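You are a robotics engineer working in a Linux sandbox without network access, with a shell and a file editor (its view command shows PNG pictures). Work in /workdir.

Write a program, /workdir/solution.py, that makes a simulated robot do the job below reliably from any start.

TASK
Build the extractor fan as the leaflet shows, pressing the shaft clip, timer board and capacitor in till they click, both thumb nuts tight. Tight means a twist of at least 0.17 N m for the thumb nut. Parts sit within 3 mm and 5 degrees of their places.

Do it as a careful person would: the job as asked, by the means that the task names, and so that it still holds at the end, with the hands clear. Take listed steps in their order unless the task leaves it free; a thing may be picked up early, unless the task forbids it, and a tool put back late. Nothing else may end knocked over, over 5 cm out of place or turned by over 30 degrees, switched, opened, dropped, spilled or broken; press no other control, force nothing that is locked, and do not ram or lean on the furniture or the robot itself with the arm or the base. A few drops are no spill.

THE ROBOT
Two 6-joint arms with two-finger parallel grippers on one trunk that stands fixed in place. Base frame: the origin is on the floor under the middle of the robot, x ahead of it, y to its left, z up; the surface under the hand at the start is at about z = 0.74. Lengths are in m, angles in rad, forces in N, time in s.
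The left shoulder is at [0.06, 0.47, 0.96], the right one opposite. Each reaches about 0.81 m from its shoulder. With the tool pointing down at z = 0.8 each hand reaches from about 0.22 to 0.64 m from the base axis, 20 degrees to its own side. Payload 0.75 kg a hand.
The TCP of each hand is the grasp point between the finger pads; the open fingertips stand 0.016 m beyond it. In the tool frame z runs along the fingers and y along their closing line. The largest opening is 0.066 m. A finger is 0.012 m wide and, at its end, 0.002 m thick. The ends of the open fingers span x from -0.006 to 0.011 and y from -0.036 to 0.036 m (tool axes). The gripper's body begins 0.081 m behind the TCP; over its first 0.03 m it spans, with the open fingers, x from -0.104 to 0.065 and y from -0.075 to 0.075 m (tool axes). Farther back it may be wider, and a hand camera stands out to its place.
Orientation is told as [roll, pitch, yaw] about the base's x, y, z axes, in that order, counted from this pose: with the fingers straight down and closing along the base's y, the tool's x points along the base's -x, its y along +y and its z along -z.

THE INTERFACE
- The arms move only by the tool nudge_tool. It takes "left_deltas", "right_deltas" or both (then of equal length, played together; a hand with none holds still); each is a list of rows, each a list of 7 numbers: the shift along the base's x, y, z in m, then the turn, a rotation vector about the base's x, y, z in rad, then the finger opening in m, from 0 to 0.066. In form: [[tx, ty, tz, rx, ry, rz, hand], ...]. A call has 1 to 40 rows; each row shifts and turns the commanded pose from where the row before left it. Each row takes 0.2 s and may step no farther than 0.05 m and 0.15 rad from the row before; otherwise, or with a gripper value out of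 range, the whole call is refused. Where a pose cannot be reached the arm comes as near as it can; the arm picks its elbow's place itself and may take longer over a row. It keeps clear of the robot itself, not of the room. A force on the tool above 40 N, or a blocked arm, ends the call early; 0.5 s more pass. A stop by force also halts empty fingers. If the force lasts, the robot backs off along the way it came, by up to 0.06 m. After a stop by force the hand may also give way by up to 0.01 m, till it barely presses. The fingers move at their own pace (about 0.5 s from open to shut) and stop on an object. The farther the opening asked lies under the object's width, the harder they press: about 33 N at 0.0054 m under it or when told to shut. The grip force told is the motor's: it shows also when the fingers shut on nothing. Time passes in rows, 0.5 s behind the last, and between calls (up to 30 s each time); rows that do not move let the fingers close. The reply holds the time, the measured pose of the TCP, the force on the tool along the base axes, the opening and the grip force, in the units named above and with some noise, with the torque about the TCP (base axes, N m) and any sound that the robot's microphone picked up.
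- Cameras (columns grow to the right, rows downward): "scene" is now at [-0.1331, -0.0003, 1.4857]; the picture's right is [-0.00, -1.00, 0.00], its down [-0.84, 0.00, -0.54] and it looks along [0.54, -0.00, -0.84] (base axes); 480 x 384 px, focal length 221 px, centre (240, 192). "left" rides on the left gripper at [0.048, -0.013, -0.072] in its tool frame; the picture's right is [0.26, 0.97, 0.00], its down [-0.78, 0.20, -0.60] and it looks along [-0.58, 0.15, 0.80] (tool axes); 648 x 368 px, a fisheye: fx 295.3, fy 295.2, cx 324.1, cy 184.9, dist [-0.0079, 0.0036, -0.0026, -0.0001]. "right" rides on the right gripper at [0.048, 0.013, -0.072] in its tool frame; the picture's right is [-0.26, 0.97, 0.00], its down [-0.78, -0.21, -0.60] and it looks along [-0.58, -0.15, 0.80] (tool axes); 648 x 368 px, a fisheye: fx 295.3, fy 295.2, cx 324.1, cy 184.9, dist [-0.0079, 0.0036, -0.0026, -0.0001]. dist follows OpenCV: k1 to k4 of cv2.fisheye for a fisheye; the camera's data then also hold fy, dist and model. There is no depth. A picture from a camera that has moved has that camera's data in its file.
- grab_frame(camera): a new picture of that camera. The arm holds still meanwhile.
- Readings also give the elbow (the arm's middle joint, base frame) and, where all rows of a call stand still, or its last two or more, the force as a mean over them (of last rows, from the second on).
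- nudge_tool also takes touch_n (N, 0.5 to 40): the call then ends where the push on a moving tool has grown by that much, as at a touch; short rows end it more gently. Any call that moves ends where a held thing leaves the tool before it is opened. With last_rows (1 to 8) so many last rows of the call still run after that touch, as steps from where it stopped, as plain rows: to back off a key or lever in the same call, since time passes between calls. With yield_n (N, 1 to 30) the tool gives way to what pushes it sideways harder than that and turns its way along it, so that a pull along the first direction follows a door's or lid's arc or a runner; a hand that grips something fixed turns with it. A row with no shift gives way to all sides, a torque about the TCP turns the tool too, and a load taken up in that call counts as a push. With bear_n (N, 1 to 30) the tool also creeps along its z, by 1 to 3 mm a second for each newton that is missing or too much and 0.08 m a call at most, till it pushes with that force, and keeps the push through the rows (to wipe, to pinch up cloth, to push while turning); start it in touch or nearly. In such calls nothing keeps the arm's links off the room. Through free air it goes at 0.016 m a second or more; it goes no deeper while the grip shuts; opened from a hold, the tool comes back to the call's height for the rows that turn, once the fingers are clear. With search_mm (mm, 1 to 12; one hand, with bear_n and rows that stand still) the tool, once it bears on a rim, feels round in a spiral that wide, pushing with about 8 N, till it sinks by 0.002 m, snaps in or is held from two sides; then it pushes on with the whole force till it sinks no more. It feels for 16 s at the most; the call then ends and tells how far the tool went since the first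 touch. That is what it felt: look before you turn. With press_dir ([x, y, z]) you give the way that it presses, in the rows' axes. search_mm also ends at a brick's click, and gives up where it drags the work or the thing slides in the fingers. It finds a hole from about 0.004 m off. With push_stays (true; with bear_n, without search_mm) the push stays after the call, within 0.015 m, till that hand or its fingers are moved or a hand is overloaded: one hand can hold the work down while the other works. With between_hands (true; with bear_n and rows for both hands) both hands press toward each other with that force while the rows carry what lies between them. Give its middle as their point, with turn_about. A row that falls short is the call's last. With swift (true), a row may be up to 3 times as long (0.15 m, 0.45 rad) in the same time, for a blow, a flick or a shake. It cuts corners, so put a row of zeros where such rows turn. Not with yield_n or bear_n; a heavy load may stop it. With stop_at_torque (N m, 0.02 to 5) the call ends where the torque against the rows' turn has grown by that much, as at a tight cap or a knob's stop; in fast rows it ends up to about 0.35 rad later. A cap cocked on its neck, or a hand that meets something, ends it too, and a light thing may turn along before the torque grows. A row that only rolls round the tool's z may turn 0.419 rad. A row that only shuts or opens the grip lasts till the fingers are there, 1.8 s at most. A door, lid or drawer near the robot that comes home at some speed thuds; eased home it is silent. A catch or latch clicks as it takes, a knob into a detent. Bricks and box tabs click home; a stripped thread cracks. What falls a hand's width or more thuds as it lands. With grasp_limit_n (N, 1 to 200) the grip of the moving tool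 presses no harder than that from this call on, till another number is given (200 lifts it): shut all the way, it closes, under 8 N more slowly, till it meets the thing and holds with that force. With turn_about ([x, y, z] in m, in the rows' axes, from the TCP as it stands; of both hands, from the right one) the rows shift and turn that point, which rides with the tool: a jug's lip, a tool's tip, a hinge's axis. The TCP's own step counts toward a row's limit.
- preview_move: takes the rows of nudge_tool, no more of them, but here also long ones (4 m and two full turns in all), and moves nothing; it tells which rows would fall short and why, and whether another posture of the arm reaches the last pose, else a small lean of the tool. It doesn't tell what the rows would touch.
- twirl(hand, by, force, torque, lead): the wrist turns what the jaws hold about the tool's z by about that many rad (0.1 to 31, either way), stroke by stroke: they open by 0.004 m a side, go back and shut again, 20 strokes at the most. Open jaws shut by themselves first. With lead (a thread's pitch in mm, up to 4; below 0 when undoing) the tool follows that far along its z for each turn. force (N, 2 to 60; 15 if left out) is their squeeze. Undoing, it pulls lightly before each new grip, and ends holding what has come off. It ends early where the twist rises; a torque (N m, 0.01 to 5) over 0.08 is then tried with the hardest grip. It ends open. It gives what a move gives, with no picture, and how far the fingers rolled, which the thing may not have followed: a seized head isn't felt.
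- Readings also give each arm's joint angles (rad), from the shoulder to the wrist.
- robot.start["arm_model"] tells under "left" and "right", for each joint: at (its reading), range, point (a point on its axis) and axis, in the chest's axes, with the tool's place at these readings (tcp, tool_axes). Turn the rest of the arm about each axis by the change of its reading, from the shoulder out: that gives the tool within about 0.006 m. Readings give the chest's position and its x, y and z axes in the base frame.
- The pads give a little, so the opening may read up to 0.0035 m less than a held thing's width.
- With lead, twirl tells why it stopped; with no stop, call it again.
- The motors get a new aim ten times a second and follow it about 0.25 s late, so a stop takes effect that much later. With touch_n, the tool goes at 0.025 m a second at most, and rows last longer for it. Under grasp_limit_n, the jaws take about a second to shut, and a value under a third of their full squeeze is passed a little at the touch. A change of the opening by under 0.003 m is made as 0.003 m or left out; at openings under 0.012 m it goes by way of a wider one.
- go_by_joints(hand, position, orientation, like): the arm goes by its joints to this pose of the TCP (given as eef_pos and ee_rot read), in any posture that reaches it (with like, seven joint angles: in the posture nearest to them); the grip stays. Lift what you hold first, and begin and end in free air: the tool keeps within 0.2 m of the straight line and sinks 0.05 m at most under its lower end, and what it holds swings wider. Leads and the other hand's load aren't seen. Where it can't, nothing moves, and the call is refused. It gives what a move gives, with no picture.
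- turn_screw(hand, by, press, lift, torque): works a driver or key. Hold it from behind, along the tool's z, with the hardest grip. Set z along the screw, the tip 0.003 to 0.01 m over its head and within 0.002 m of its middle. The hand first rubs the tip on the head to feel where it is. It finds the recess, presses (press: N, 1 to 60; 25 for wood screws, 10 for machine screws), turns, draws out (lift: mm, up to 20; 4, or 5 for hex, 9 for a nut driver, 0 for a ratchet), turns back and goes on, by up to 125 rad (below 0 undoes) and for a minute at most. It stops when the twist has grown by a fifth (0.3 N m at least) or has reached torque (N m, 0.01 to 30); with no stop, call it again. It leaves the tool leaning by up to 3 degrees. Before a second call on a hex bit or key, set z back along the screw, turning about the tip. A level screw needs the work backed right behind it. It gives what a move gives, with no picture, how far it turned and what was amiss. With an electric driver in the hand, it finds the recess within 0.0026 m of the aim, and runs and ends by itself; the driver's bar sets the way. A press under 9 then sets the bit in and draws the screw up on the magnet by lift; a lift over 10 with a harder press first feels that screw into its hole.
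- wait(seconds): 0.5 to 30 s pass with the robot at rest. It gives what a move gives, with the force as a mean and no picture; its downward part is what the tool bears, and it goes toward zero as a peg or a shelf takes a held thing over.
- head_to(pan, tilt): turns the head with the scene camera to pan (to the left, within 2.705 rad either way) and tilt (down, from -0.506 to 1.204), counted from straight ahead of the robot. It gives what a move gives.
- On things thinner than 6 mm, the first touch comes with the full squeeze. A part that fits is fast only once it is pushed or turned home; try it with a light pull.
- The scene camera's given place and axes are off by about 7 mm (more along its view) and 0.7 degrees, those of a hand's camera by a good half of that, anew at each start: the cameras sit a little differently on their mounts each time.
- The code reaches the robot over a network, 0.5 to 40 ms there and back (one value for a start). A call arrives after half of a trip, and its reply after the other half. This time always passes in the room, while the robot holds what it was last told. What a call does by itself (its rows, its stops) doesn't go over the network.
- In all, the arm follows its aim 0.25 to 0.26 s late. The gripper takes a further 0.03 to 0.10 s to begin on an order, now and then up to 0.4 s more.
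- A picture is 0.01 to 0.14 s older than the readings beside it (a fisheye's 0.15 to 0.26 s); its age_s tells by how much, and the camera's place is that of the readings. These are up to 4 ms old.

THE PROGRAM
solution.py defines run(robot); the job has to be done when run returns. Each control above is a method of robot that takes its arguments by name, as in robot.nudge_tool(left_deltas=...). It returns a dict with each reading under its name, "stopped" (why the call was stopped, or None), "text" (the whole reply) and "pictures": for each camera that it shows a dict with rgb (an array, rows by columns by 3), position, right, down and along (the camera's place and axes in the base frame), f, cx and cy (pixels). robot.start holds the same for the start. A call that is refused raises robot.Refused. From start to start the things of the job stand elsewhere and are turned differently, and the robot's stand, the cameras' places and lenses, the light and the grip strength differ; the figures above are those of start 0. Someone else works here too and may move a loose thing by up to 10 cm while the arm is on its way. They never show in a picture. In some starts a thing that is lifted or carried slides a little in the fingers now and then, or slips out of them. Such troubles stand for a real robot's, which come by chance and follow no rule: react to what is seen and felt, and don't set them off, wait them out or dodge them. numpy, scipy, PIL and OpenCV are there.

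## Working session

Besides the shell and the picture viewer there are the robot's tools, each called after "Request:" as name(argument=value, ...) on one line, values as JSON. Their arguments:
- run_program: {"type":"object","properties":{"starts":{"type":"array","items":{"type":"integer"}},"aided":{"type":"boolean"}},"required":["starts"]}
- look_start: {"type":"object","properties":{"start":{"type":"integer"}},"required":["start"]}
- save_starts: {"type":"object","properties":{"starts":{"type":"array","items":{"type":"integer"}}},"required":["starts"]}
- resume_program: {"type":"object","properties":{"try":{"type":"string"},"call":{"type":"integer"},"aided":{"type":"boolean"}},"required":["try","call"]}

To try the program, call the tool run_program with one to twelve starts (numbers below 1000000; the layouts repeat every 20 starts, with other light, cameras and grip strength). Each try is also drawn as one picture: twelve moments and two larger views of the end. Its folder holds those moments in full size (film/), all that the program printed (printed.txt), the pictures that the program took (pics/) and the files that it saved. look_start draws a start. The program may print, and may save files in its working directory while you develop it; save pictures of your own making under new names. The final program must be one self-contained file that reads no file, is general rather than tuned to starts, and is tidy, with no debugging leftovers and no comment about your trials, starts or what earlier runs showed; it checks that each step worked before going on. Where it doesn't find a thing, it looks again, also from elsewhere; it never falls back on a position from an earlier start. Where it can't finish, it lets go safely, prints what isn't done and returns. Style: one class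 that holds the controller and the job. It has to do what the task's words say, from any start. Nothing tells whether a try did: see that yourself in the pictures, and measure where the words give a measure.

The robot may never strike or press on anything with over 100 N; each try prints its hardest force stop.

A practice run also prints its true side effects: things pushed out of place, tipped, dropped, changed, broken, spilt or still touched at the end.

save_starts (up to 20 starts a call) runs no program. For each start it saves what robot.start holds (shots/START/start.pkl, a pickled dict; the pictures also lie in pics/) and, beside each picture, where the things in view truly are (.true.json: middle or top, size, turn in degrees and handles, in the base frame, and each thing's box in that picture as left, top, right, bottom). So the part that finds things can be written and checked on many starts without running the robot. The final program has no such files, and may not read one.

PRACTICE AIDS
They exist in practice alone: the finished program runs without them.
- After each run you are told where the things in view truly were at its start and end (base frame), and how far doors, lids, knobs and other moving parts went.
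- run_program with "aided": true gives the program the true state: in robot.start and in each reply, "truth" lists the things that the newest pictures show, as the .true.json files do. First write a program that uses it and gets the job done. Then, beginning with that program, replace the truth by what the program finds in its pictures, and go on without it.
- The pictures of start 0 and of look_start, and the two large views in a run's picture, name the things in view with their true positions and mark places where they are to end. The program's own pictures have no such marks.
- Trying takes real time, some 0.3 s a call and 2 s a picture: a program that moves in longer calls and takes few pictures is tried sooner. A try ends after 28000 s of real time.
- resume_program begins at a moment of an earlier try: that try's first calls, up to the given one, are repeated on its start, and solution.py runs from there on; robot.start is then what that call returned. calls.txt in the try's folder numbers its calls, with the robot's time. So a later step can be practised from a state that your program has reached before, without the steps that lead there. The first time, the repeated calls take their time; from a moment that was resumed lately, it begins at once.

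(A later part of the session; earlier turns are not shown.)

```bash
cd /workdir && ls -la . src dev runs && cat build.py
```

```text
.:
total 1216
drwxr-xr-x  8 agent agent   4096 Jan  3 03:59 .
drwxr-xr-x 22 root  root    4096 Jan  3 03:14 ..
-rw-r--r--  1 agent agent    404 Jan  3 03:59 build.py
-rw-r--r--  1 agent agent 357671 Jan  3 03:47 cal12.pkl
-rw-r--r--  1 agent agent 350518 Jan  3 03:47 cal16.pkl
-rw-r--r--  1 agent agent 348891 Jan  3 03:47 cal17.pkl
-rw-r--r--  1 agent agent   2362 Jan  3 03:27 cams1.pkl
-rw-r--r--  1 agent agent   3216 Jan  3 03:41 cams2.pkl
-rw-r--r--  1 agent agent  30668 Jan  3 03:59 core.py
drwxr-xr-x  2 agent agent   4096 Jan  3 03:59 dev
-rw-r--r--  1 agent agent   4650 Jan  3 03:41 hfit.py
-rw-r--r--  1 agent agent   3151 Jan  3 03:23 lib0.py
drwxr-xr-x  2 agent agent   4096 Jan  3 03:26 pics
drwxr-xr-x  9 agent agent   4096 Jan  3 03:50 runs
drwxr-xr-x 22 agent agent   4096 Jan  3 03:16 shots
-rw-r--r--  1 agent agent    842 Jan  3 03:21 show.py
-rw-r--r--  1 agent agent  35619 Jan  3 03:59 solution.py
drwxr-xr-x  2 agent agent   4096 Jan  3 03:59 src
drwxr-xr-x  3 agent agent   4096 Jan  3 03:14 start0
-rw-r--r--  1 agent agent   1384 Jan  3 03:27 t1.py
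-rw-r--r--  1 agent agent   1870 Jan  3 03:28 t2.py
-rw-r--r--  1 agent agent    906 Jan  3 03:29 t3.py
-rw-r--r--  1 agent agent    673 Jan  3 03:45 t4.py
-rw-r--r--  1 agent agent   2054 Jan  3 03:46 t5.py
-rw-r--r--  1 agent agent    542 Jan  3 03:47 t6.py
-rw-r--r--  1 agent agent   2011 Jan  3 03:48 t7.py
-rw-r--r--  1 agent agent   1683 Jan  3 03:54 t8.py
-rw-r--r--  1 agent agent   2013 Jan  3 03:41 trk0.py
-rw-r--r--  1 agent agent    556 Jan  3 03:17 truth.py
-rw-r--r--  1 agent agent   1746 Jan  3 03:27 vis0.py

dev:
total 24
drwxr-xr-x 2 agent agent 4096 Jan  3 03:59 .
drwxr-xr-x 8 agent agent 4096 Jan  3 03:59 ..
-rw-r--r-- 1 agent agent 1502 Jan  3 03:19 base0.py
-rw-r--r-- 1 agent agent 2443 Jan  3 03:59 e1.py
-rw-r--r-- 1 agent agent 2508 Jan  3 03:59 hooks.py
-rw-r--r-- 1 agent agent 1649 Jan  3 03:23 kin.py

runs:
total 36
drwxr-xr-x 9 agent agent 4096 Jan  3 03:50 .
drwxr-xr-x 8 agent agent 4096 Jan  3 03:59 ..
drwxr-xr-x 3 agent agent 4096 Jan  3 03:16 002_start1
drwxr-xr-x 4 agent agent 4096 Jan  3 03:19 003_start18
drwxr-xr-x 4 agent agent 4096 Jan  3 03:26 004_start19
drwxr-xr-x 4 agent agent 4096 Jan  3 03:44 005_start12
drwxr-xr-x 4 agent agent 4096 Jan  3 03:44 005_start16
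drwxr-xr-x 4 agent agent 4096 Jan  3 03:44 005_start17
drwxr-xr-x 4 agent agent 4096 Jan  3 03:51 006_start16

src:
total 44
drwxr-xr-x 2 agent agent  4096 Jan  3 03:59 .
drwxr-xr-x 8 agent agent  4096 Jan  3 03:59 ..
-rw-r--r-- 1 agent agent  5599 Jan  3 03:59 a_geom.py
-rw-r--r-- 1 agent agent  3968 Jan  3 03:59 b_shapes.py
-rw-r--r-- 1 agent agent  6964 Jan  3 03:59 c_fit.py
-rw-r--r-- 1 agent agent 14150 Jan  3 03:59 d_robot.py
import sys,glob,re
src=''.join(open(f).read() for f in sorted(glob.glob('src/*.py')))
import os
for tag in ('PARTS','INIT'):
    f=f'src/{tag}.txt'; src=src.replace(f'#{tag}\n',open(f).read() if os.path.exists(f) else '')
open('core.py','w').write(src)
if len(sys.argv)>1: src=src+open('dev/hooks.py').read()+open(sys.argv[1]).read()
open('solution.py','w').write(src); compile(src,'solution.py','exec')
```

```bash
cd /workdir && cat src/a_geom.py src/b_shapes.py src/c_fit.py
```

```text
"""Builds the extractor fan. All lengths are in mm and all poses are 4x4 matrices in the base frame."""
import cv2
import numpy as np
from scipy.optimize import least_squares
from scipy.spatial import ConvexHull
from scipy.spatial.transform import Rotation

TABLE = 740.0
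HANDS = ("left", "right")
OTHER = {"left": "right", "right": "left"}
SHOULDER = {"left": np.array([60.0, 470.0]), "right": np.array([60.0, -470.0])}
TOOL_DOWN = np.diag([-1.0, 1.0, -1.0, 1.0])
JOINTS = [0, 1, 3, 4, 5, 6]
STIFFNESS = np.array([80.0, 80.0, 80.0, 10.0, 10.0, 10.0]) * 1000
OPEN = 66.0
TIP = 16.0
inv = np.linalg.inv
norm = np.linalg.norm


# ---------------------------------------------------------------- geometry

def pose(shift=(0, 0, 0), turn=(0, 0, 0)):
    """The pose that turns by a rotation vector and then shifts."""
    matrix = np.eye(4)
    matrix[:3, :3] = cv2.Rodrigues(np.array(turn, float))[0]
    matrix[:3, 3] = shift
    return matrix


def flat(x, y, yaw=0.0, z=TABLE):
    return pose((x, y, z), (0, 0, yaw))


def raised(matrix, height):
    return pose((0, 0, height)) @ matrix


def turn_of(matrix):
    return Rotation.from_matrix(matrix[:3, :3]).as_rotvec()


def twist_of(matrix):
    return np.r_[matrix[:3, 3], turn_of(matrix)]


def yaw_of(matrix):
    return np.arctan2(matrix[1, 0], matrix[0, 0])


def tilt_of(matrix):
    return np.arccos(np.clip(matrix[2, 2], -1, 1))


def apply(matrix, points):
    return np.asarray(points, float) @ matrix[:3, :3].T + matrix[:3, 3]


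def wrap(angle):
    return (angle + np.pi) % (2 * np.pi) - np.pi


def between(first, second, share):
    """The pose a share of the way from the first to the second."""
    matrix = pose(turn=share * turn_of(second @ inv(first))) @ first
    matrix[:3, 3] = first[:3, 3] + share * (second[:3, 3] - first[:3, 3])
    return matrix


def tool_at(point, heading, lean=0.0):
    """A tool pose whose camera looks toward heading and whose fingers lean that way."""
    return pose(point, (0, 0, heading)) @ pose(turn=(0, -lean, 0)) @ TOOL_DOWN


def bearing(hand, point):
    away = np.asarray(point)[:2] - SHOULDER[hand]
    return np.arctan2(away[1], away[0])


def span(hand, point):
    return norm(np.asarray(point)[:2] - SHOULDER[hand])


def circle(radius, z=0.0, centre=(0, 0), count=16, start=0.0, end=360.0):
    angle = np.radians(start + (np.arange(count) + 0.5) / count * (end - start))
    return np.c_[centre[0] + radius * np.cos(angle), centre[1] + radius * np.sin(angle), np.full(count, z)]


def corners(xs, ys, zs):
    return np.array([(x, y, z) for x in xs for y in ys for z in zs], float)


def solid(*points):
    """The bounding planes of the convex hull of the points."""
    return np.unique(np.round(ConvexHull(np.vstack(points)).equations, 5), axis=0)


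def box(xs, ys, zs):
    return solid(corners(xs, ys, zs))


def drum(radius, low, high, centre=(0, 0)):
    return solid(circle(radius, low, centre, 20), circle(radius, high, centre, 20))


def tube(inner, outer, low, high, centre=(0, 0), start=0, end=360):
    return [solid(*[circle(r, z, centre, 2, a - 7.5, a + 22.5) for r in (inner, outer) for z in (low, high)])
            for a in range(start, end, 15)]


def hidden(points, eye, solids, margin=-0.4):
    """Which points have one of the solids between them and the eye."""
    covered = np.zeros(len(points), bool)
    for planes in solids:
        here = points @ planes[:, :3].T + planes[:, 3] - margin
        slope = (eye - points) @ planes[:, :3].T + 1e-9
        cross = -here / slope
        enter = np.where(slope < 0, cross, 0).max(1).clip(0)
        leave = np.where(slope > 0, cross, 1).min(1).clip(None, 1)
        covered |= enter < leave
    return covered


# ---------------------------------------------------------------- pictures

def project(lens, points):
    """Pixels of points given in the axes of a fisheye camera."""
    fx, fy, cx, cy, k1, k2, k3, k4 = lens
    radius = np.hypot(points[..., 0], points[..., 1]) + 1e-9
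    angle = np.arctan2(radius, points[..., 2])
    square = angle * angle
    scale = angle * (1 + square * (k1 + square * (k2 + square * (k3 + square * k4)))) / radius
    return np.stack([fx * scale * points[..., 0] + cx, fy * scale * points[..., 1] + cy], -1)


def rays(lens, pixels):
    fx, fy, cx, cy, k1, k2, k3, k4 = lens
    x, y = (pixels[..., 0] - cx) / fx, (pixels[..., 1] - cy) / fy
    bent = angle = np.hypot(x, y) + 1e-9
    for _ in range(4):
        square = angle * angle
        angle = bent / (1 + square * (k1 + square * (k2 + square * (k3 + square * k4))))
    return np.stack([np.sin(angle) * x / bent, np.sin(angle) * y / bent, np.cos(angle)], -1)


def sample(image, pixels):
    count = pixels.size // 2
    grid = np.zeros((count + -count % 1024, 2), np.float32)
    grid[:count] = pixels.reshape(-1, 2)
    values = cv2.remap(image, grid.reshape(-1, 1024, 2), None, cv2.INTER_LINEAR, borderMode=cv2.BORDER_REPLICATE)
    return values.reshape((-1,) + image.shape[2:])[:count].reshape(pixels.shape[:-1] + image.shape[2:])


def in_frame(lens, pixels, border=4):
    u, v = pixels[..., 0], pixels[..., 1]
    inside = (u > border) & (u < 647 - border) & (v > border) & (v < 367 - border)
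    return inside & (np.hypot(u - lens[2], v - lens[3]) < 316 - border)


def features(rgb):
    """Brightness and two colour contrasts; edges are looked for in these."""
    red, green, blue = cv2.split(np.sqrt(rgb.astype(np.float32) + 6) * 22)
    colour = cv2.GaussianBlur(cv2.merge([red - blue, green - (red + blue) / 2]), (0, 0), 0.7)
    return np.dstack([(red + green + blue) / 3, colour * 1.2])


# ---------------------------------------------------------------- models of the parts
# An edge is a row: point, tangent, a vector across it, kind. A BAR is a bright strip whose half width
# is that vector, a RISE gets brighter along that vector, a STEP is a change of any sort.
BAR, RISE, STEP = 0, 1, 2


def line(start, end, across=(0, 0, 1), kind=STEP, pitch=3.0):
    start, end = np.array(start, float), np.array(end, float)
    count = max(2, int(norm(end - start) / pitch))
    points = start + np.outer((np.arange(count) + 0.5) / count, end - start)
    return np.c_[points, np.tile(np.r_[(end - start) / norm(end - start), across, kind], (count, 1))]


def path(*points, pitch=2.0):
    return np.vstack([line(a, b, pitch=pitch) for a, b in zip(points, points[1:])])


def arc(radius, z, across=1.0, kind=STEP, centre=(0, 0), count=48, start=0, end=360):
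    out = circle(1, 0, (0, 0), count, start, end)
    points = circle(radius, z, centre, count, start, end)
    return np.c_[points, -out[:, 1], out[:, 0], out[:, 2], out * across, np.full(count, kind)]


def frame(x, y, z, half=1.0, kind=STEP, pitch=3.0):
    return np.vstack([line((3 - x, s * y, z), (x - 3, s * y, z), (0, s * half, 0), kind, pitch) for s in (-1, 1)]
                     + [line((s * x, 3 - y, z), (s * x, y - 3, z), (s * half, 0, 0), kind, pitch) for s in (-1, 1)])


def model(edges, solids=(), drums=()):
    """A shape: its edges, what hides them, and upright drums (radius, low, high, centre) with outlines."""
    return {"edges": np.vstack(edges), "solids": list(solids), "drums": list(drums)}


def outline(shape, eye):
    """The edges of a shape together with the sides of its drums as they look from the eye."""
    edges = [shape["edges"]]
    for radius, low, high, centre in shape["drums"]:
        away = eye[:2] - centre
        if norm(away) > 1.1 * radius:
            for side in (-1, 1):
                angle = np.arctan2(away[1], away[0]) + side * np.arccos(radius / norm(away))
                x, y = centre + radius * np.array([np.cos(angle), np.sin(angle)])
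                edges.append(line((x, y, low + 1), (x, y, high - 1), pitch=1.5))
    return np.vstack(edges)


AXIS = (-22.0, 0.0)
SOCKET = (60.0, 26.0)
STUDS = ((75.0, 60.0), (-75.0, -60.0))
MIDDLE = (0.0, 0.0)

RIM = [frame(88.75, 73.75, 50, 1.25, BAR), arc(55.7, 54.3, 1.1, BAR, AXIS, 80, -178, 88),
       line((-74.3, 3, 48.3), (-74.3, 70, 48.3), (1.25, 0, 0), BAR),
       line((-23.5, 60, 48.3), (-23.5, 70, 48.3), (1.25, 0, 0), BAR),
       line((-69, 98.1, 41.3), (-28, 98.1, 41.3), (0, -1, 0), RISE),
       line((-72, 78, 41.3), (-72, 95, 41.3), (1, 0, 0), RISE),
       line((-25.1, 78, 41.3), (-25.1, 95, 41.3), (-1, 0, 0), RISE),
       *[arc(5.5, 67.6, -1, RISE, stud, 12) for stud in STUDS]]
FITTINGS = [arc(51.5, 49, 1.5, BAR, AXIS, 40, -178, 88), arc(25, 9.4, 1.1, BAR, AXIS, 40),
            arc(14.7, 18.3, 1, BAR, SOCKET, 24), line((65.6, -8, 16.8), (65.6, -58, 16.8), (1, 0, 0), RISE),
            line((52, -8, 3), (52, -58, 3), (-1, 0, 0), RISE), line((54, -4.1, 16.8), (65, -4.1, 16.8), (0, 1, 0), RISE)]
WALLS = [*[box((-90, 90), (s * 72.5, s * 75), (0, 50)) for s in (-1, 1)],
         *[box((s * 87.5, s * 90), (-75, 75), (0, 50)) for s in (-1, 1)],
         *tube(53.7, 57, 0, 54.3, AXIS, -180, 90), *tube(50.5, 54, 0, 48.5, AXIS, -180, 90),
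         box((-75.6, -73), (0, 73), (0, 48.3)), box((-24.8, -22.2), (52, 73), (0, 48.3)),
         *[drum(5.5, 0, 67.6, stud) for stud in STUDS], *[drum(3, 67, 84, stud) for stud in STUDS],
         box((-72, -25), (75, 98), (0, 41.3))]

SHAPES = {
    "housing": model(RIM + FITTINGS, WALLS),
#PARTS
}

FINGER = [np.vstack([corners((-3, 7), (0, 1.5), (16,)), corners((-27, 17), (3, 22), (-36,))]),
          np.vstack([corners((-27, 17), (3, 22), (-33,)), corners((-35, 26), (4, 25), (-44, -70))])]


def fingers(width):
    return [solid((piece + (0, width / 2, 0)) * (1, side, 1)) for piece in FINGER for side in (-1, 1)]


# ---------------------------------------------------------------- fitting a model to a picture

def visible_edges(view, shape, place, blockers):
    """The edges of a shape at a place that the camera can see, in the base frame."""
    eye = view["camera"][:3, 3]
    own_eye = apply(inv(place), eye)
    edges = outline(shape, own_eye)
    edges = edges[~hidden(edges[:, :3], own_eye, shape["solids"])]
    points = apply(place, edges[:, :3])
    free = in_frame(view["lens"], project(view["lens"], apply(inv(view["camera"]), points)))
    for where, solids, margin in [(view["tool"], view["fingers"], 0.8), *[(w, s, 0.3) for w, s in blockers]]:
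        free &= ~hidden(apply(inv(where), points), apply(inv(where), eye), solids, margin)
    turn = place[:3, :3].T
    return np.c_[points, edges[:, 3:6] @ turn, edges[:, 6:9] @ turn, edges[:, 9]][free]


def edge_pixels(view, edges):
    """Where edges lie in the picture: pixel, tangent, normal and half width."""
    local = inv(view["camera"])
    centre, ahead, aside = (project(view["lens"], apply(local, edges[:, :3] + shift))
                            for shift in (0, edges[:, 3:6] * 0.5, edges[:, 6:9]))
    tangent = (ahead - centre) / (norm(ahead - centre, axis=1)[:, None] + 1e-9)
    normal = np.c_[-tangent[:, 1], tangent[:, 0]]
    half = ((aside - centre) * normal).sum(1)
    normal *= np.where(half < 0, -1, 1)[:, None]
    return centre, tangent, normal, np.where(edges[:, 9] == BAR, np.abs(half).clip(1), 0)


def find_edges(view, edges, reach):
    """The strongest fitting edge near each model edge: its pixel, normal, offset and weight."""
    centre, tangent, normal, half = edge_pixels(view, edges)
    offsets = np.arange(-reach, reach + 0.01, 0.5)

    def slope(shift):
        spots = centre[:, None] + (offsets + shift[:, None])[..., None] * normal[:, None]
        return sum(sample(view["features"], spots + (along * tangent + 0.7 * normal)[:, None])
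                   - sample(view["features"], spots + (along * tangent - 0.7 * normal)[:, None])
                   for along in (-1.3, 0, 1.3)) / 3

    near, far = slope(-half), slope(half)
    kind = edges[:, 9:]
    strength = np.where(kind == BAR, near[..., 0] - far[..., 0], np.where(kind == RISE, far[..., 0], norm(far, axis=2)))
    peaks = (strength[:, 1:-1] >= strength[:, :-2]) & (strength[:, 1:-1] >= strength[:, 2:])
    merit = peaks * np.sqrt(strength[:, 1:-1].clip(0)) * np.exp(-0.7 * (offsets[1:-1] / reach) ** 2)
    best, each = merit.argmax(1) + 1, np.arange(len(edges))
    before, top, after = (strength[each, best + k] for k in (-1, 0, 1))
    offset = offsets[best] + 0.25 * np.clip((before - after) / (before - 2 * top + after - 1e-9), -2, 2)
    weight = np.clip((top - 3) / 12, 0, 1) * (merit.max(1) > 0)
    return centre + normal * offset[:, None], normal, offset, weight


def shifted(place, axes, change):
    return axes @ pose(change[:3], change[3:]) @ inv(axes) @ place


def refine(view, shape, prior, sigma, axes, blockers, change, reaches):
    """Gauss-Newton steps on a change of the prior place, given in axes and held back by sigma."""
    local = inv(view["camera"])
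    information, found, count = np.zeros((6, 6)), 0.0, 0
    for reach in reaches:
        place = shifted(prior, axes, change)
        edges = visible_edges(view, shape, place, blockers)
        count = len(edges)
        if count < 8:
            break
        target, normal, _, weight = find_edges(view, edges, reach)
        own = apply(inv(place), edges[:, :3])

        def across(trial):
            return (project(view["lens"], apply(local @ shifted(prior, axes, trial), own)) * normal).sum(1)

        goal, start, first = (target * normal).sum(1), across(change), change
        steps = np.array([1e-2] * 3 + [1e-4] * 3)
        jacobian = np.stack([(across(change + d) - start) / s for d, s in zip(np.diag(steps), steps)], 1)
        for scale in (0.5, 0.3, 0.2, 0.2):
            miss = goal - start - jacobian @ (change - first)
            trust = weight / (1 + (miss / (scale * reach)) ** 2) ** 2 * (4 / reach ** 2)
            information = jacobian.T @ (jacobian * trust[:, None])
            change = change + np.linalg.solve(information + np.diag(sigma ** -2.0),
                                              jacobian.T @ (trust * miss) - change / sigma ** 2)
        found = (weight * np.exp(-(miss / 0.8) ** 2)).sum()
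    return {"place": shifted(prior, axes, change), "change": change, "information": information,
            "found": found, "match": found / max(count, 20)}


def guesses(view, shape, prior, sigma, axes, blockers, tries):
    """Promising changes of the prior place, from a random search on a blurred picture."""
    edges = visible_edges(view, shape, prior, blockers)
    if len(edges) < 8:
        return []
    edges = edges[::1 + len(edges) // 160]
    _, _, normal, half = edge_pixels(view, edges)
    own, local = apply(inv(axes), edges[:, :3]), inv(view["camera"]) @ axes
    random = np.random.default_rng(0)

    def scores(changes, blur):
        image = cv2.GaussianBlur(view["features"], (0, 0), blur)
        moved = own @ Rotation.from_rotvec(changes[:, 3:]).as_matrix().transpose(0, 2, 1) + changes[:, None, :3]
        pixels = project(view["lens"], apply(local, moved))
        step = normal * (half + 1.6 * blur)[:, None]
        low, middle, high = (sample(image, pixels + k * step) for k in (-1, 0, 1))
        strength = np.where(edges[:, 9] == BAR, 2 * middle[..., 0] - low[..., 0] - high[..., 0]
                            - 0.5 * np.abs(low - high)[..., 0],
                            np.where(edges[:, 9] == RISE, (high - low)[..., 0], norm(high - low, axis=2)) / 2)
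        return (np.tanh(strength.clip(0) / 20) * in_frame(view["lens"], pixels)).mean(1) \
            - 0.004 * ((changes / sigma) ** 2).sum(1)

    changes = random.normal(size=(tries, 6)) * sigma
    changes = changes[np.argsort(-scores(changes, 2.5))[:12]]
    for spread, blur in ((0.3, 2.5), (0.2, 2.0), (0.12, 1.6), (0.07, 1.2)):
        near = changes[:, None] + random.normal(size=(12, tries // 30, 6)) * sigma * spread
        near[:, 0] = changes
        merit = scores(near.reshape(-1, 6), blur).reshape(12, -1)
        changes = near[np.arange(12), merit.argmax(1)]
    return list(changes[np.argsort(-merit.max(1))[:4]])


def fit(view, shape, prior, sigma, axes=None, blockers=(), tries=0):
    """The place near the prior where the shape matches the picture best.

    sigma tells how far it may be shifted (mm) and turned (degrees) along and about the given axes."""
    sigma = np.r_[sigma[:3], np.radians(sigma[3:])]
    axes = prior if axes is None else axes
    starts = [np.zeros(6)] + (guesses(view, shape, prior, sigma, axes, blockers, tries) if tries else [])
    fits = [refine(view, shape, prior, sigma, axes, blockers, start, (6, 4, 2.5, 2)) for start in starts]
    return max(fits, key=lambda f: f["found"] - 0.3 * ((f["change"] / sigma) ** 2).sum())
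```

```bash
cd /workdir && cat src/d_robot.py dev/hooks.py dev/e1.py; cat src/*.txt
```

```text
class FanBuilder:
    """Drives both arms, keeps track of the parts and builds the fan."""

    class Failed(Exception):
        """A step did not work."""

    def __init__(self, robot):
        self.robot = robot
        self.reading = dict(robot.start)
        self.chain = {hand: self.read_chain(hand) for hand in HANDS}
        self.zero = {hand: np.zeros(6) for hand in HANDS}
        self.mount = {hand: self.read_mount(hand) for hand in HANDS}
        self.mount_error = {hand: np.zeros(6) for hand in HANDS}
        self.aim = {hand: pose(self.read_pose(hand)[:3, 3]) @ TOOL_DOWN for hand in HANDS}
        self.opening = {hand: OPEN for hand in HANDS}
        self.lag = {hand: np.array([[0, -6, 2, 0, -20, 0], [5.5, 13, 7, 2.5, 2.5, 5]]).T / 1000 for hand in HANDS}
        self.lag_doubt = {hand: np.tile(np.diag([0.01, 0.003]) ** 2, (6, 1, 1)) for hand in HANDS}
        self.sightings = []
        self.housing_moves = 0
        self.sounds = ""
        self.where = {}
        self.fitted = []
        self.held = {hand: None for hand in HANDS}
#INIT

    # ------------------------------------------------------------ kinematics

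    def read_chain(self, hand):
        arm = self.reading["arm_model"][hand]
        chest = np.eye(4)
        chest[:3, :3] = np.transpose(self.reading["chest axes"])
        chest[:3, 3] = np.multiply(self.reading["chest position"], 1000)
        tool = pose(np.multiply(arm["tcp"], 1000), Rotation.from_matrix(np.transpose(arm["tool_axes"])).as_rotvec())
        axes = np.array(arm["axis"])[JOINTS] @ chest[:3, :3].T
        return {"at": np.array(arm["at"])[JOINTS], "range": np.array(arm["range"])[JOINTS], "tool": chest @ tool,
                "points": apply(chest, np.array(arm["point"])[JOINTS] * 1000), "axes": axes / norm(axes, axis=1)[:, None]}

    def read_pose(self, hand):
        turn = Rotation.from_euler("xyz", self.reading[hand + "_ee_rot"]).as_rotvec()
        return pose(np.multiply(self.reading[hand + "_eef_pos"], 1000), turn) @ TOOL_DOWN

    def read_mount(self, hand):
        picture = self.reading["pictures"][hand]
        turn = Rotation.from_matrix(np.transpose([picture[key] for key in ("right", "down", "along")])).as_rotvec()
        return inv(self.read_pose(hand)) @ pose(np.multiply(picture["position"], 1000), turn)

    def forward(self, hand, joints):
        """The tool pose at these joint angles, and its Jacobian."""
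        chain = self.chain[hand]
        moved, points, axes = np.eye(4), np.empty((6, 3)), np.empty((6, 3))
        for i, angle in enumerate(joints - chain["at"]):
            points[i], axes[i] = apply(moved, chain["points"][i]), moved[:3, :3] @ chain["axes"][i]
            step = pose(turn=axes[i] * angle)
            step[:3, 3] = points[i] - step[:3, :3] @ points[i]
            moved = step @ moved
        tool = moved @ chain["tool"]
        return tool, np.vstack([np.cross(axes, tool[:3, 3] - points).T, axes.T])

    def solve(self, hand, target, joints):
        """Joint angles near the given ones for a tool pose, and by how much they miss it."""
        weights = np.array([1, 1, 1, 200, 200, 200])
        low, high = self.chain[hand]["range"].T
        for _ in range(30):
            tool, jacobian = self.forward(hand, joints)
            miss = np.r_[target[:3, 3] - tool[:3, 3], cv2.Rodrigues(target[:3, :3] @ tool[:3, :3].T)[0][:, 0]] * weights
            if norm(miss) < 0.02:
                break
            jacobian = jacobian * weights[:, None]
            step = np.linalg.solve(jacobian.T @ jacobian + 20 * np.eye(6), jacobian.T @ miss)
            joints = np.clip(joints + step * min(1, 0.4 / np.abs(step).max()), low + 0.01, high - 0.01)
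        return joints, norm(miss)

    def posture(self, hand, target):
        """The elbow-up joint angles for a tool pose, or None where they lie too near a limit."""
        side = 1 if hand == "left" else -1
        wrist = target[:3, 3] - 200 * target[:3, 2]
        if norm(wrist - np.r_[SHOULDER[hand], 960]) > 599:
            return None
        swing = bearing(hand, wrist)
        heading = np.arctan2(-target[0, 1], target[1, 1])
        joints, miss = self.solve(hand, target, np.array([-side * swing, 0.5, 1.3, 0, 1.3, side * wrap(heading - swing)]))
        low, high = self.chain[hand]["range"].T
        safe = miss < 0.5 and joints[2] > 0.4 and joints[4] > 0.15 and abs(joints[3]) < 1.4
        return joints if safe and (joints > low + 0.12).all() and (joints < high - 0.12).all() else None

    def joints(self, hand):
        """The joint angles as the motors tell them."""
        return self.solve(hand, self.read_pose(hand), np.array(self.reading[hand + "_joint angles"])[JOINTS])[0]

    def tool(self, hand):
        """Where the tool truly is."""
        return self.forward(hand, self.joints(hand) + self.zero[hand])[0]

    def width(self, hand):
        return self.reading[hand + "_width"] * 1000

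    # ------------------------------------------------------------ motion

    def call(self, control, **arguments):
        try:
            reply = getattr(self.robot, control)(**arguments)
        except self.robot.Refused as refusal:
            raise self.Failed(f"{control} was refused: {refusal}") from refusal
        self.reading.update(reply)
        self.sounds += " ".join(text for text in reply["text"].split("\n") if "click" in text or "thud" in text)
        return reply

    def resync(self, hand):
        """Takes up the commanded pose again after the robot has changed it by itself."""
        self.aim[hand] = self.forward(hand, self.joints(hand) + self.lag[hand][:, 0])[0]
        self.lag_doubt[hand][:, 0, 0] += 0.02 ** 2

    def send(self, hand, aims, **options):
        """Commands these poses one after the other; tells whether all of them were played."""
        rows, last = [], self.aim[hand]
        for aim in aims:
            shift, turn = (aim[:3, 3] - last[:3, 3]) / 1000, turn_of(aim @ inv(last))
            pieces = int(max(norm(shift) / 0.049, norm(turn) / 0.148)) + 1
            rows += [[*map(float, np.r_[shift, turn] / pieces), self.opening[hand] / 1000]] * pieces
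            last = aim
        self.aim[hand] = last
        for first in range(0, len(rows), 40):
            reply = self.call("nudge_tool", **{hand + "_deltas": rows[first:first + 40]}, **options)
            if reply["stopped"] or "out of reach" in reply["text"]:
                self.resync(hand)
                return False
        return True

    def drive(self, hand, course, loads=None, learn=True):
        """Follows true joint angles, leading each joint by its sag and friction and by the load it is to exert."""
        start = last = self.joints(hand) + self.zero[hand]
        side, aims = np.zeros(6), []
        for i, joints in enumerate(course):
            side = np.clip(side + (joints - last) / 0.0012, -1, 1)
            asked = joints - self.zero[hand] + self.lag[hand][:, 0] + self.lag[hand][:, 1] * side
            if loads is not None:
                asked = asked + self.forward(hand, joints)[1].T @ loads[i] / STIFFNESS
            aims.append(self.forward(hand, asked)[0])
            last = joints
        done = self.send(hand, aims)
        if done and learn:
            self.learn_lag(hand, asked, side, self.joints(hand) + self.zero[hand] - start)
        return done

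    def learn_lag(self, hand, asked, side, travel):
        """A Kalman step on each joint's sag and friction."""
        behind = asked - self.joints(hand)
        for i in range(6):
            doubt = self.lag_doubt[hand][i]
            doubt += np.diag([0.0007 ** 2 + (0.012 * norm(travel[:3])) ** 2, 0.0003 ** 2])
            way = side[i] if abs(side[i]) == 1 else np.sign(travel[i]) * (abs(travel[i]) > 0.004)
            if way:
                row = np.array([1, way])
                gain = doubt @ row / (row @ doubt @ row + 0.002 ** 2)
                self.lag[hand][i] += gain * (behind[i] - row @ self.lag[hand][i])
                self.lag[hand][i, 1] = np.clip(self.lag[hand][i, 1], 0.001, 0.04)
                doubt -= np.outer(gain, row @ doubt)

    def course(self, hand, targets):
        joints, course = self.joints(hand) + self.zero[hand], []
        for target in targets:
            joints = self.solve(hand, target, joints)[0]
            course.append(joints)
        return course

    def move(self, hand, target, pace=25.0, learn=True):
        """A straight move at so many mm a row."""
        start = self.tool(hand)
        count = int(max(norm(target[:3, 3] - start[:3, 3]) / pace, norm(turn_of(target @ inv(start))) / 0.1)) + 1
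        return self.drive(hand, self.course(hand, [between(start, target, (i + 1) / count) for i in range(count)]),
                          learn=learn)

    def settle(self, hand, target, slack=0.5, tries=6, point=(0, 0, TIP)):
        """Corrects till the given point of the tool is within slack of where the target pose puts it."""
        for _ in range(tries):
            tool = self.tool(hand)
            miss = apply(target, point) - apply(tool, point)
            if norm(miss * (1, 1, 0.6)) < slack and norm(turn_of(target @ inv(tool))) < 0.012 + 0.01 * slack:
                return True
            self.move(hand, target)
        return False

    def swing(self, hand, target):
        """A long move through free air, by the joints, that never sags under the line between its ends."""
        end = self.posture(hand, target)
        if end is None:
            raise self.Failed("a pose is out of reach")
        for _ in range(3):
            start, begin = self.tool(hand), self.joints(hand) + self.zero[hand]
            far = max(norm(target[:3, 3] - start[:3, 3]) / 30, np.abs(end - begin).max() / 0.11)
            course = []
            for share in np.linspace(0, 1, int(far) + 2)[1:]:
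                joints = begin + share * (end - begin)
                tool = self.forward(hand, joints)[0]
                sag = start[2, 3] + share * (target[2, 3] - start[2, 3]) - tool[2, 3]
                course.append(self.solve(hand, raised(tool, sag), joints)[0] if sag > 1 else joints)
            if self.drive(hand, course):
                return
        raise self.Failed("the arm did not get through")

    def press(self, hand, target, force, rows=3, before=0.0):
        """Aims at the target and bears down on what is in the way, from one force to another."""
        joints = self.course(hand, [target])[0]
        loads = [np.array([0, 0, -f, 0, 0, 0]) for f in np.linspace(before, force, rows + 1)[1:]]
        return self.drive(hand, [joints] * rows, loads, learn=False)

    def grip(self, hand, opening, force=None):
        self.opening[hand] = float(np.clip(opening, 0, OPEN))
        self.send(hand, [self.aim[hand]], **({} if force is None else {"grasp_limit_n": force}))
        return self.width(hand)

    # ------------------------------------------------------------ seeing and calibrating

    def look(self, hand):
        picture = self.call("grab_frame", camera=hand)["pictures"][hand]
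        view = {"hand": hand, "rgb": picture["rgb"], "features": features(picture["rgb"]), "joints": self.joints(hand),
                "lens": (picture["f"], picture["fy"], picture["cx"], picture["cy"], *picture["dist"]),
                "fingers": fingers(self.width(hand)), "width": self.width(hand)}
        return self.locate_view(view)

    def camera(self, hand, joints, zero, error):
        tool = self.forward(hand, joints + zero)[0]
        return tool, tool @ pose(error[:3]) @ self.mount[hand] @ pose(turn=error[3:])

    def locate_view(self, view):
        hand = view["hand"]
        view["tool"], view["camera"] = self.camera(hand, view["joints"], self.zero[hand], self.mount_error[hand])
        return view

    def sight_housing(self, view, sigma, tries):
        """Measures the camera against the housing and keeps that for the calibration."""
        axes = pose(self.where["housing"][:3, 3] + (0, 0, 50))
        found = fit(view, SHAPES["housing"], self.where["housing"], sigma, axes, tries=tries)
        if found["match"] < 0.5 or found["found"] < 70:
            return False
        spread = inv(found["information"] * 2 + np.diag([0.01] * 3 + [100] * 3)) + np.diag([0.15] * 3 + [0.001] * 3) ** 2
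        self.sightings.append({"hand": view["hand"], "joints": view["joints"], "stand": self.housing_moves,
                               "seen": inv(view["camera"]) @ found["place"], "root": np.linalg.cholesky(inv(spread)).T})
        self.calibrate()
        return True

    def calibrate(self):
        """Finds the joints' zeros, the cameras' seats and the housing's places that fit all sightings."""
        stands = sorted({s["stand"] for s in self.sightings})
        spread = np.tile([0.02, 0.006, 0.006, 0.035, 0.03, 0.04, 2.5, 2.5, 2.5, 0.006, 0.006, 0.006], 2)
        guess = [np.r_[self.zero[hand], self.mount_error[hand]] for hand in HANDS]
        for stand in stands:
            s = next(s for s in self.sightings if s["stand"] == stand)
            hand = s["hand"]
            place = self.camera(hand, s["joints"], self.zero[hand], self.mount_error[hand])[1] @ s["seen"]
            guess.append([place[0, 3], place[1, 3], yaw_of(place)])

        def misses(x):
            out = [x[:24] / spread]
            for s in self.sightings:
                own = x[12 * HANDS.index(s["hand"]):][:12]
                seen = self.camera(s["hand"], s["joints"], own[:6], own[6:])[1] @ s["seen"]
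                true = flat(*x[24 + 3 * stands.index(s["stand"]):][:3])
                shift = apply(seen, (0, 0, 50)) - apply(true, (0, 0, 50))
                out.append(s["root"] @ np.r_[shift, cv2.Rodrigues(seen[:3, :3] @ true[:3, :3].T)[0][:, 0]])
            return np.concatenate(out)

        scale = np.r_[spread, [5, 5, 0.05] * len(stands)]
        x = least_squares(misses, np.concatenate(guess), x_scale=scale, max_nfev=8).x
        for i, hand in enumerate(HANDS):
            self.zero[hand], self.mount_error[hand] = x[12 * i:12 * i + 6], x[12 * i + 6:12 * i + 12]
        self.where["housing"] = flat(*x[-3:])
        return misses(x)[24:].reshape(-1, 6)


import pickle, time, traceback
np.set_printoptions(precision=2,suppress=True,linewidth=220)
NAMES={'fan housing':'housing','draught flap':'flap','rubber motor mount':'mount','fan motor':'motor','blue impeller':'impeller','grey inlet ring':'ring','round lint filter':'filter','grille cover':'cover','red shaft clip':'clip','timer board':'board','capacitor':'capacitor','thumb nut':'nut','small slotted holder':'holder','leaflet':'leaflet'}
class Dev(FanBuilder):
    def __init__(self,robot):
        self.f=open('out.txt','w'); self.n=0; self.views=[]; self.truth=robot.start.get('truth',[]); self.t0=time.process_time()
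        super().__init__(robot)
    def log(self,*a): print('[%d %.0fs]'%(self.n,self.reading['t']),*[round(float(x),2) if isinstance(x,(float,np.floating)) else x for x in a],file=self.f,flush=True)
    def call(self,control,**k):
        r=super().call(control,**k); self.n+=1
        if r.get('truth'): self.truth=r['truth']
        if control!='grab_frame':
            odd=[l for l in r['text'].split('\n') if l and not l.startswith(('t:','left_','right_','chest','head','left joints','right joints'))]
            if odd or r['stopped']: self.log('  !!',control,r['stopped'],odd)
        return r
    def look(self,hand,*a,**k):
        v=super().look(hand,*a,**k); v['n']=self.n
        import copy
        self.views.append({**{a:b for a,b in v.items() if a not in('features','fingers','rgb')},'jpg':cv2.imencode('.png',v['rgb'])[1],'truth':self.truth,'where':copy.deepcopy(self.where),'held':copy.deepcopy(self.held),'fitted':list(self.fitted)})
        return v
    def tr(self,name):
        return [(np.array(t['centre'])*1000,t['yaw'],t['tilt']) for t in self.truth if NAMES.get(t['name'])==name]
    def true_place(self,name,i=0):
        c,yaw,tilt=self.tr(name)[i]; yaw=np.radians(yaw)
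        if name=='housing': return flat(c[0],c[1],yaw)@pose((0,-11.5,0))
        return flat(c[0],c[1],yaw,750. if name in('flap','board') else TABLE)
    def save(self):
        self.log('cpu',time.process_time()-self.t0)
        pickle.dump(dict(views=self.views,zero=self.zero,merr=self.mount_error,mount=self.mount,lag=self.lag,chain=self.chain),open('views.pkl','wb'))
    def state(self,name):
        pickle.dump({k:v for k,v in self.__dict__.items() if k not in('robot','f','views','reading')},open(name,'wb'))
def run(robot):
    b=Dev(robot)
    try: experiment(b)
    except Exception: b.log(traceback.format_exc()); print('EXC',traceback.format_exc()[-300:])
    b.save()
def calib(b,h):
    H=b.where['housing']; c=H[:3,3]; az=bearing(h,c); first=True
    for dh,lean,back,z in ((0,0.1,40,170),(0.9,0.0,20,140),(-0.9,0.0,20,140),(0,0.5,110,130),(0.7,0.45,90,150),(-0.7,0.45,90,150),(1.9,0,10,140),(-1.9,0,10,140)):
        for extra in range(0,200,15):
            hd=az+dh; T=tool_at(c+[0,0,z]-back*np.array([np.cos(hd),np.sin(hd),0])-extra*np.array([np.cos(az),np.sin(az),0]),hd,lean)
            if b.posture(h,T) is not None: break
        else: continue
        if extra>60 and abs(dh)>1: continue
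        b.swing(h,T); v=b.look(h); n=sum(s['hand']==h for s in b.sightings)
        ok=b.sight_housing(v,(10,10,6,3,3,3) if n<3 else (3,3,3,1,1,1),3000 if n<3 else 600)
        b.log(h,ok,b.zero[h]*1000,b.mount_error[h][:3],b.mount_error[h][3:]*1000,b.where['housing'][:2,3])
def park(b,h): b.swing(h,tool_at((300,450 if h=='left' else -450,950),0))
def experiment(b):
    b.where['housing']=b.true_place('housing'); b.log(b.where['housing'][:2,3])
    park(b,'right'); calib(b,'left'); park(b,'left'); calib(b,'right'); park(b,'right')
    b.log(norm(b.calibrate(),axis=1))
    all={}
    for h in HANDS:
        b.swing(h,tool_at((400,200 if h=='left' else -200,1000),0)); b.look(h)
        for n in NAMES.values():
            if b.tr(n): all[n]=b.tr(n)[0]
        park(b,h)
    errs=[]
    for n in ('mount','motor','impeller','clip','ring','nut','capacitor','filter','cover','flap','board'):
        if n not in all: continue
        c=all[n][0]; h=min(HANDS,key=lambda h:span(h,c)); az=bearing(h,c)
        top=2*c[2]-TABLE
        for dh,lean,back in ((0,0,0),(0,0.6,35),(0.9,0.5,30),(-0.9,0.5,30),(1.8,0,-10),(-1.8,0,-10)):
            hd=az+dh; p=np.array([c[0],c[1],top+35])-back*np.array([np.cos(hd),np.sin(hd),0])
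            if norm(p[:2]-b.where['housing'][:2,3])<200: p[2]=max(p[2],845)
            if norm(p[:2]-all['board'][0][:2])<130: p[2]=max(p[2],840)
            T=tool_at(p,hd,lean); U=raised(T,880-p[2])
            if b.posture(h,T) is None or b.posture(h,U) is None: continue
            b.swing(h,U); b.move(h,T); e0=b.tool(h)[:3,3]-p; n0=b.n; b.settle(h,T); errs.append(np.r_[e0,b.tool(h)[:3,3]-p,b.n-n0])
            b.look(h); b.views[-1]['name']=n; b.move(h,U)
        if n in('nut','board','capacitor','clip','mount','motor'): park(b,h)
    errs=np.array(errs); b.log('rms',np.sqrt((errs**2).mean(0)),'max',np.abs(errs).max(0)); b.log(b.lag['left'].T*1000,b.lag['right'].T*1000)cat: 'src/*.txt': No such file or directory
```

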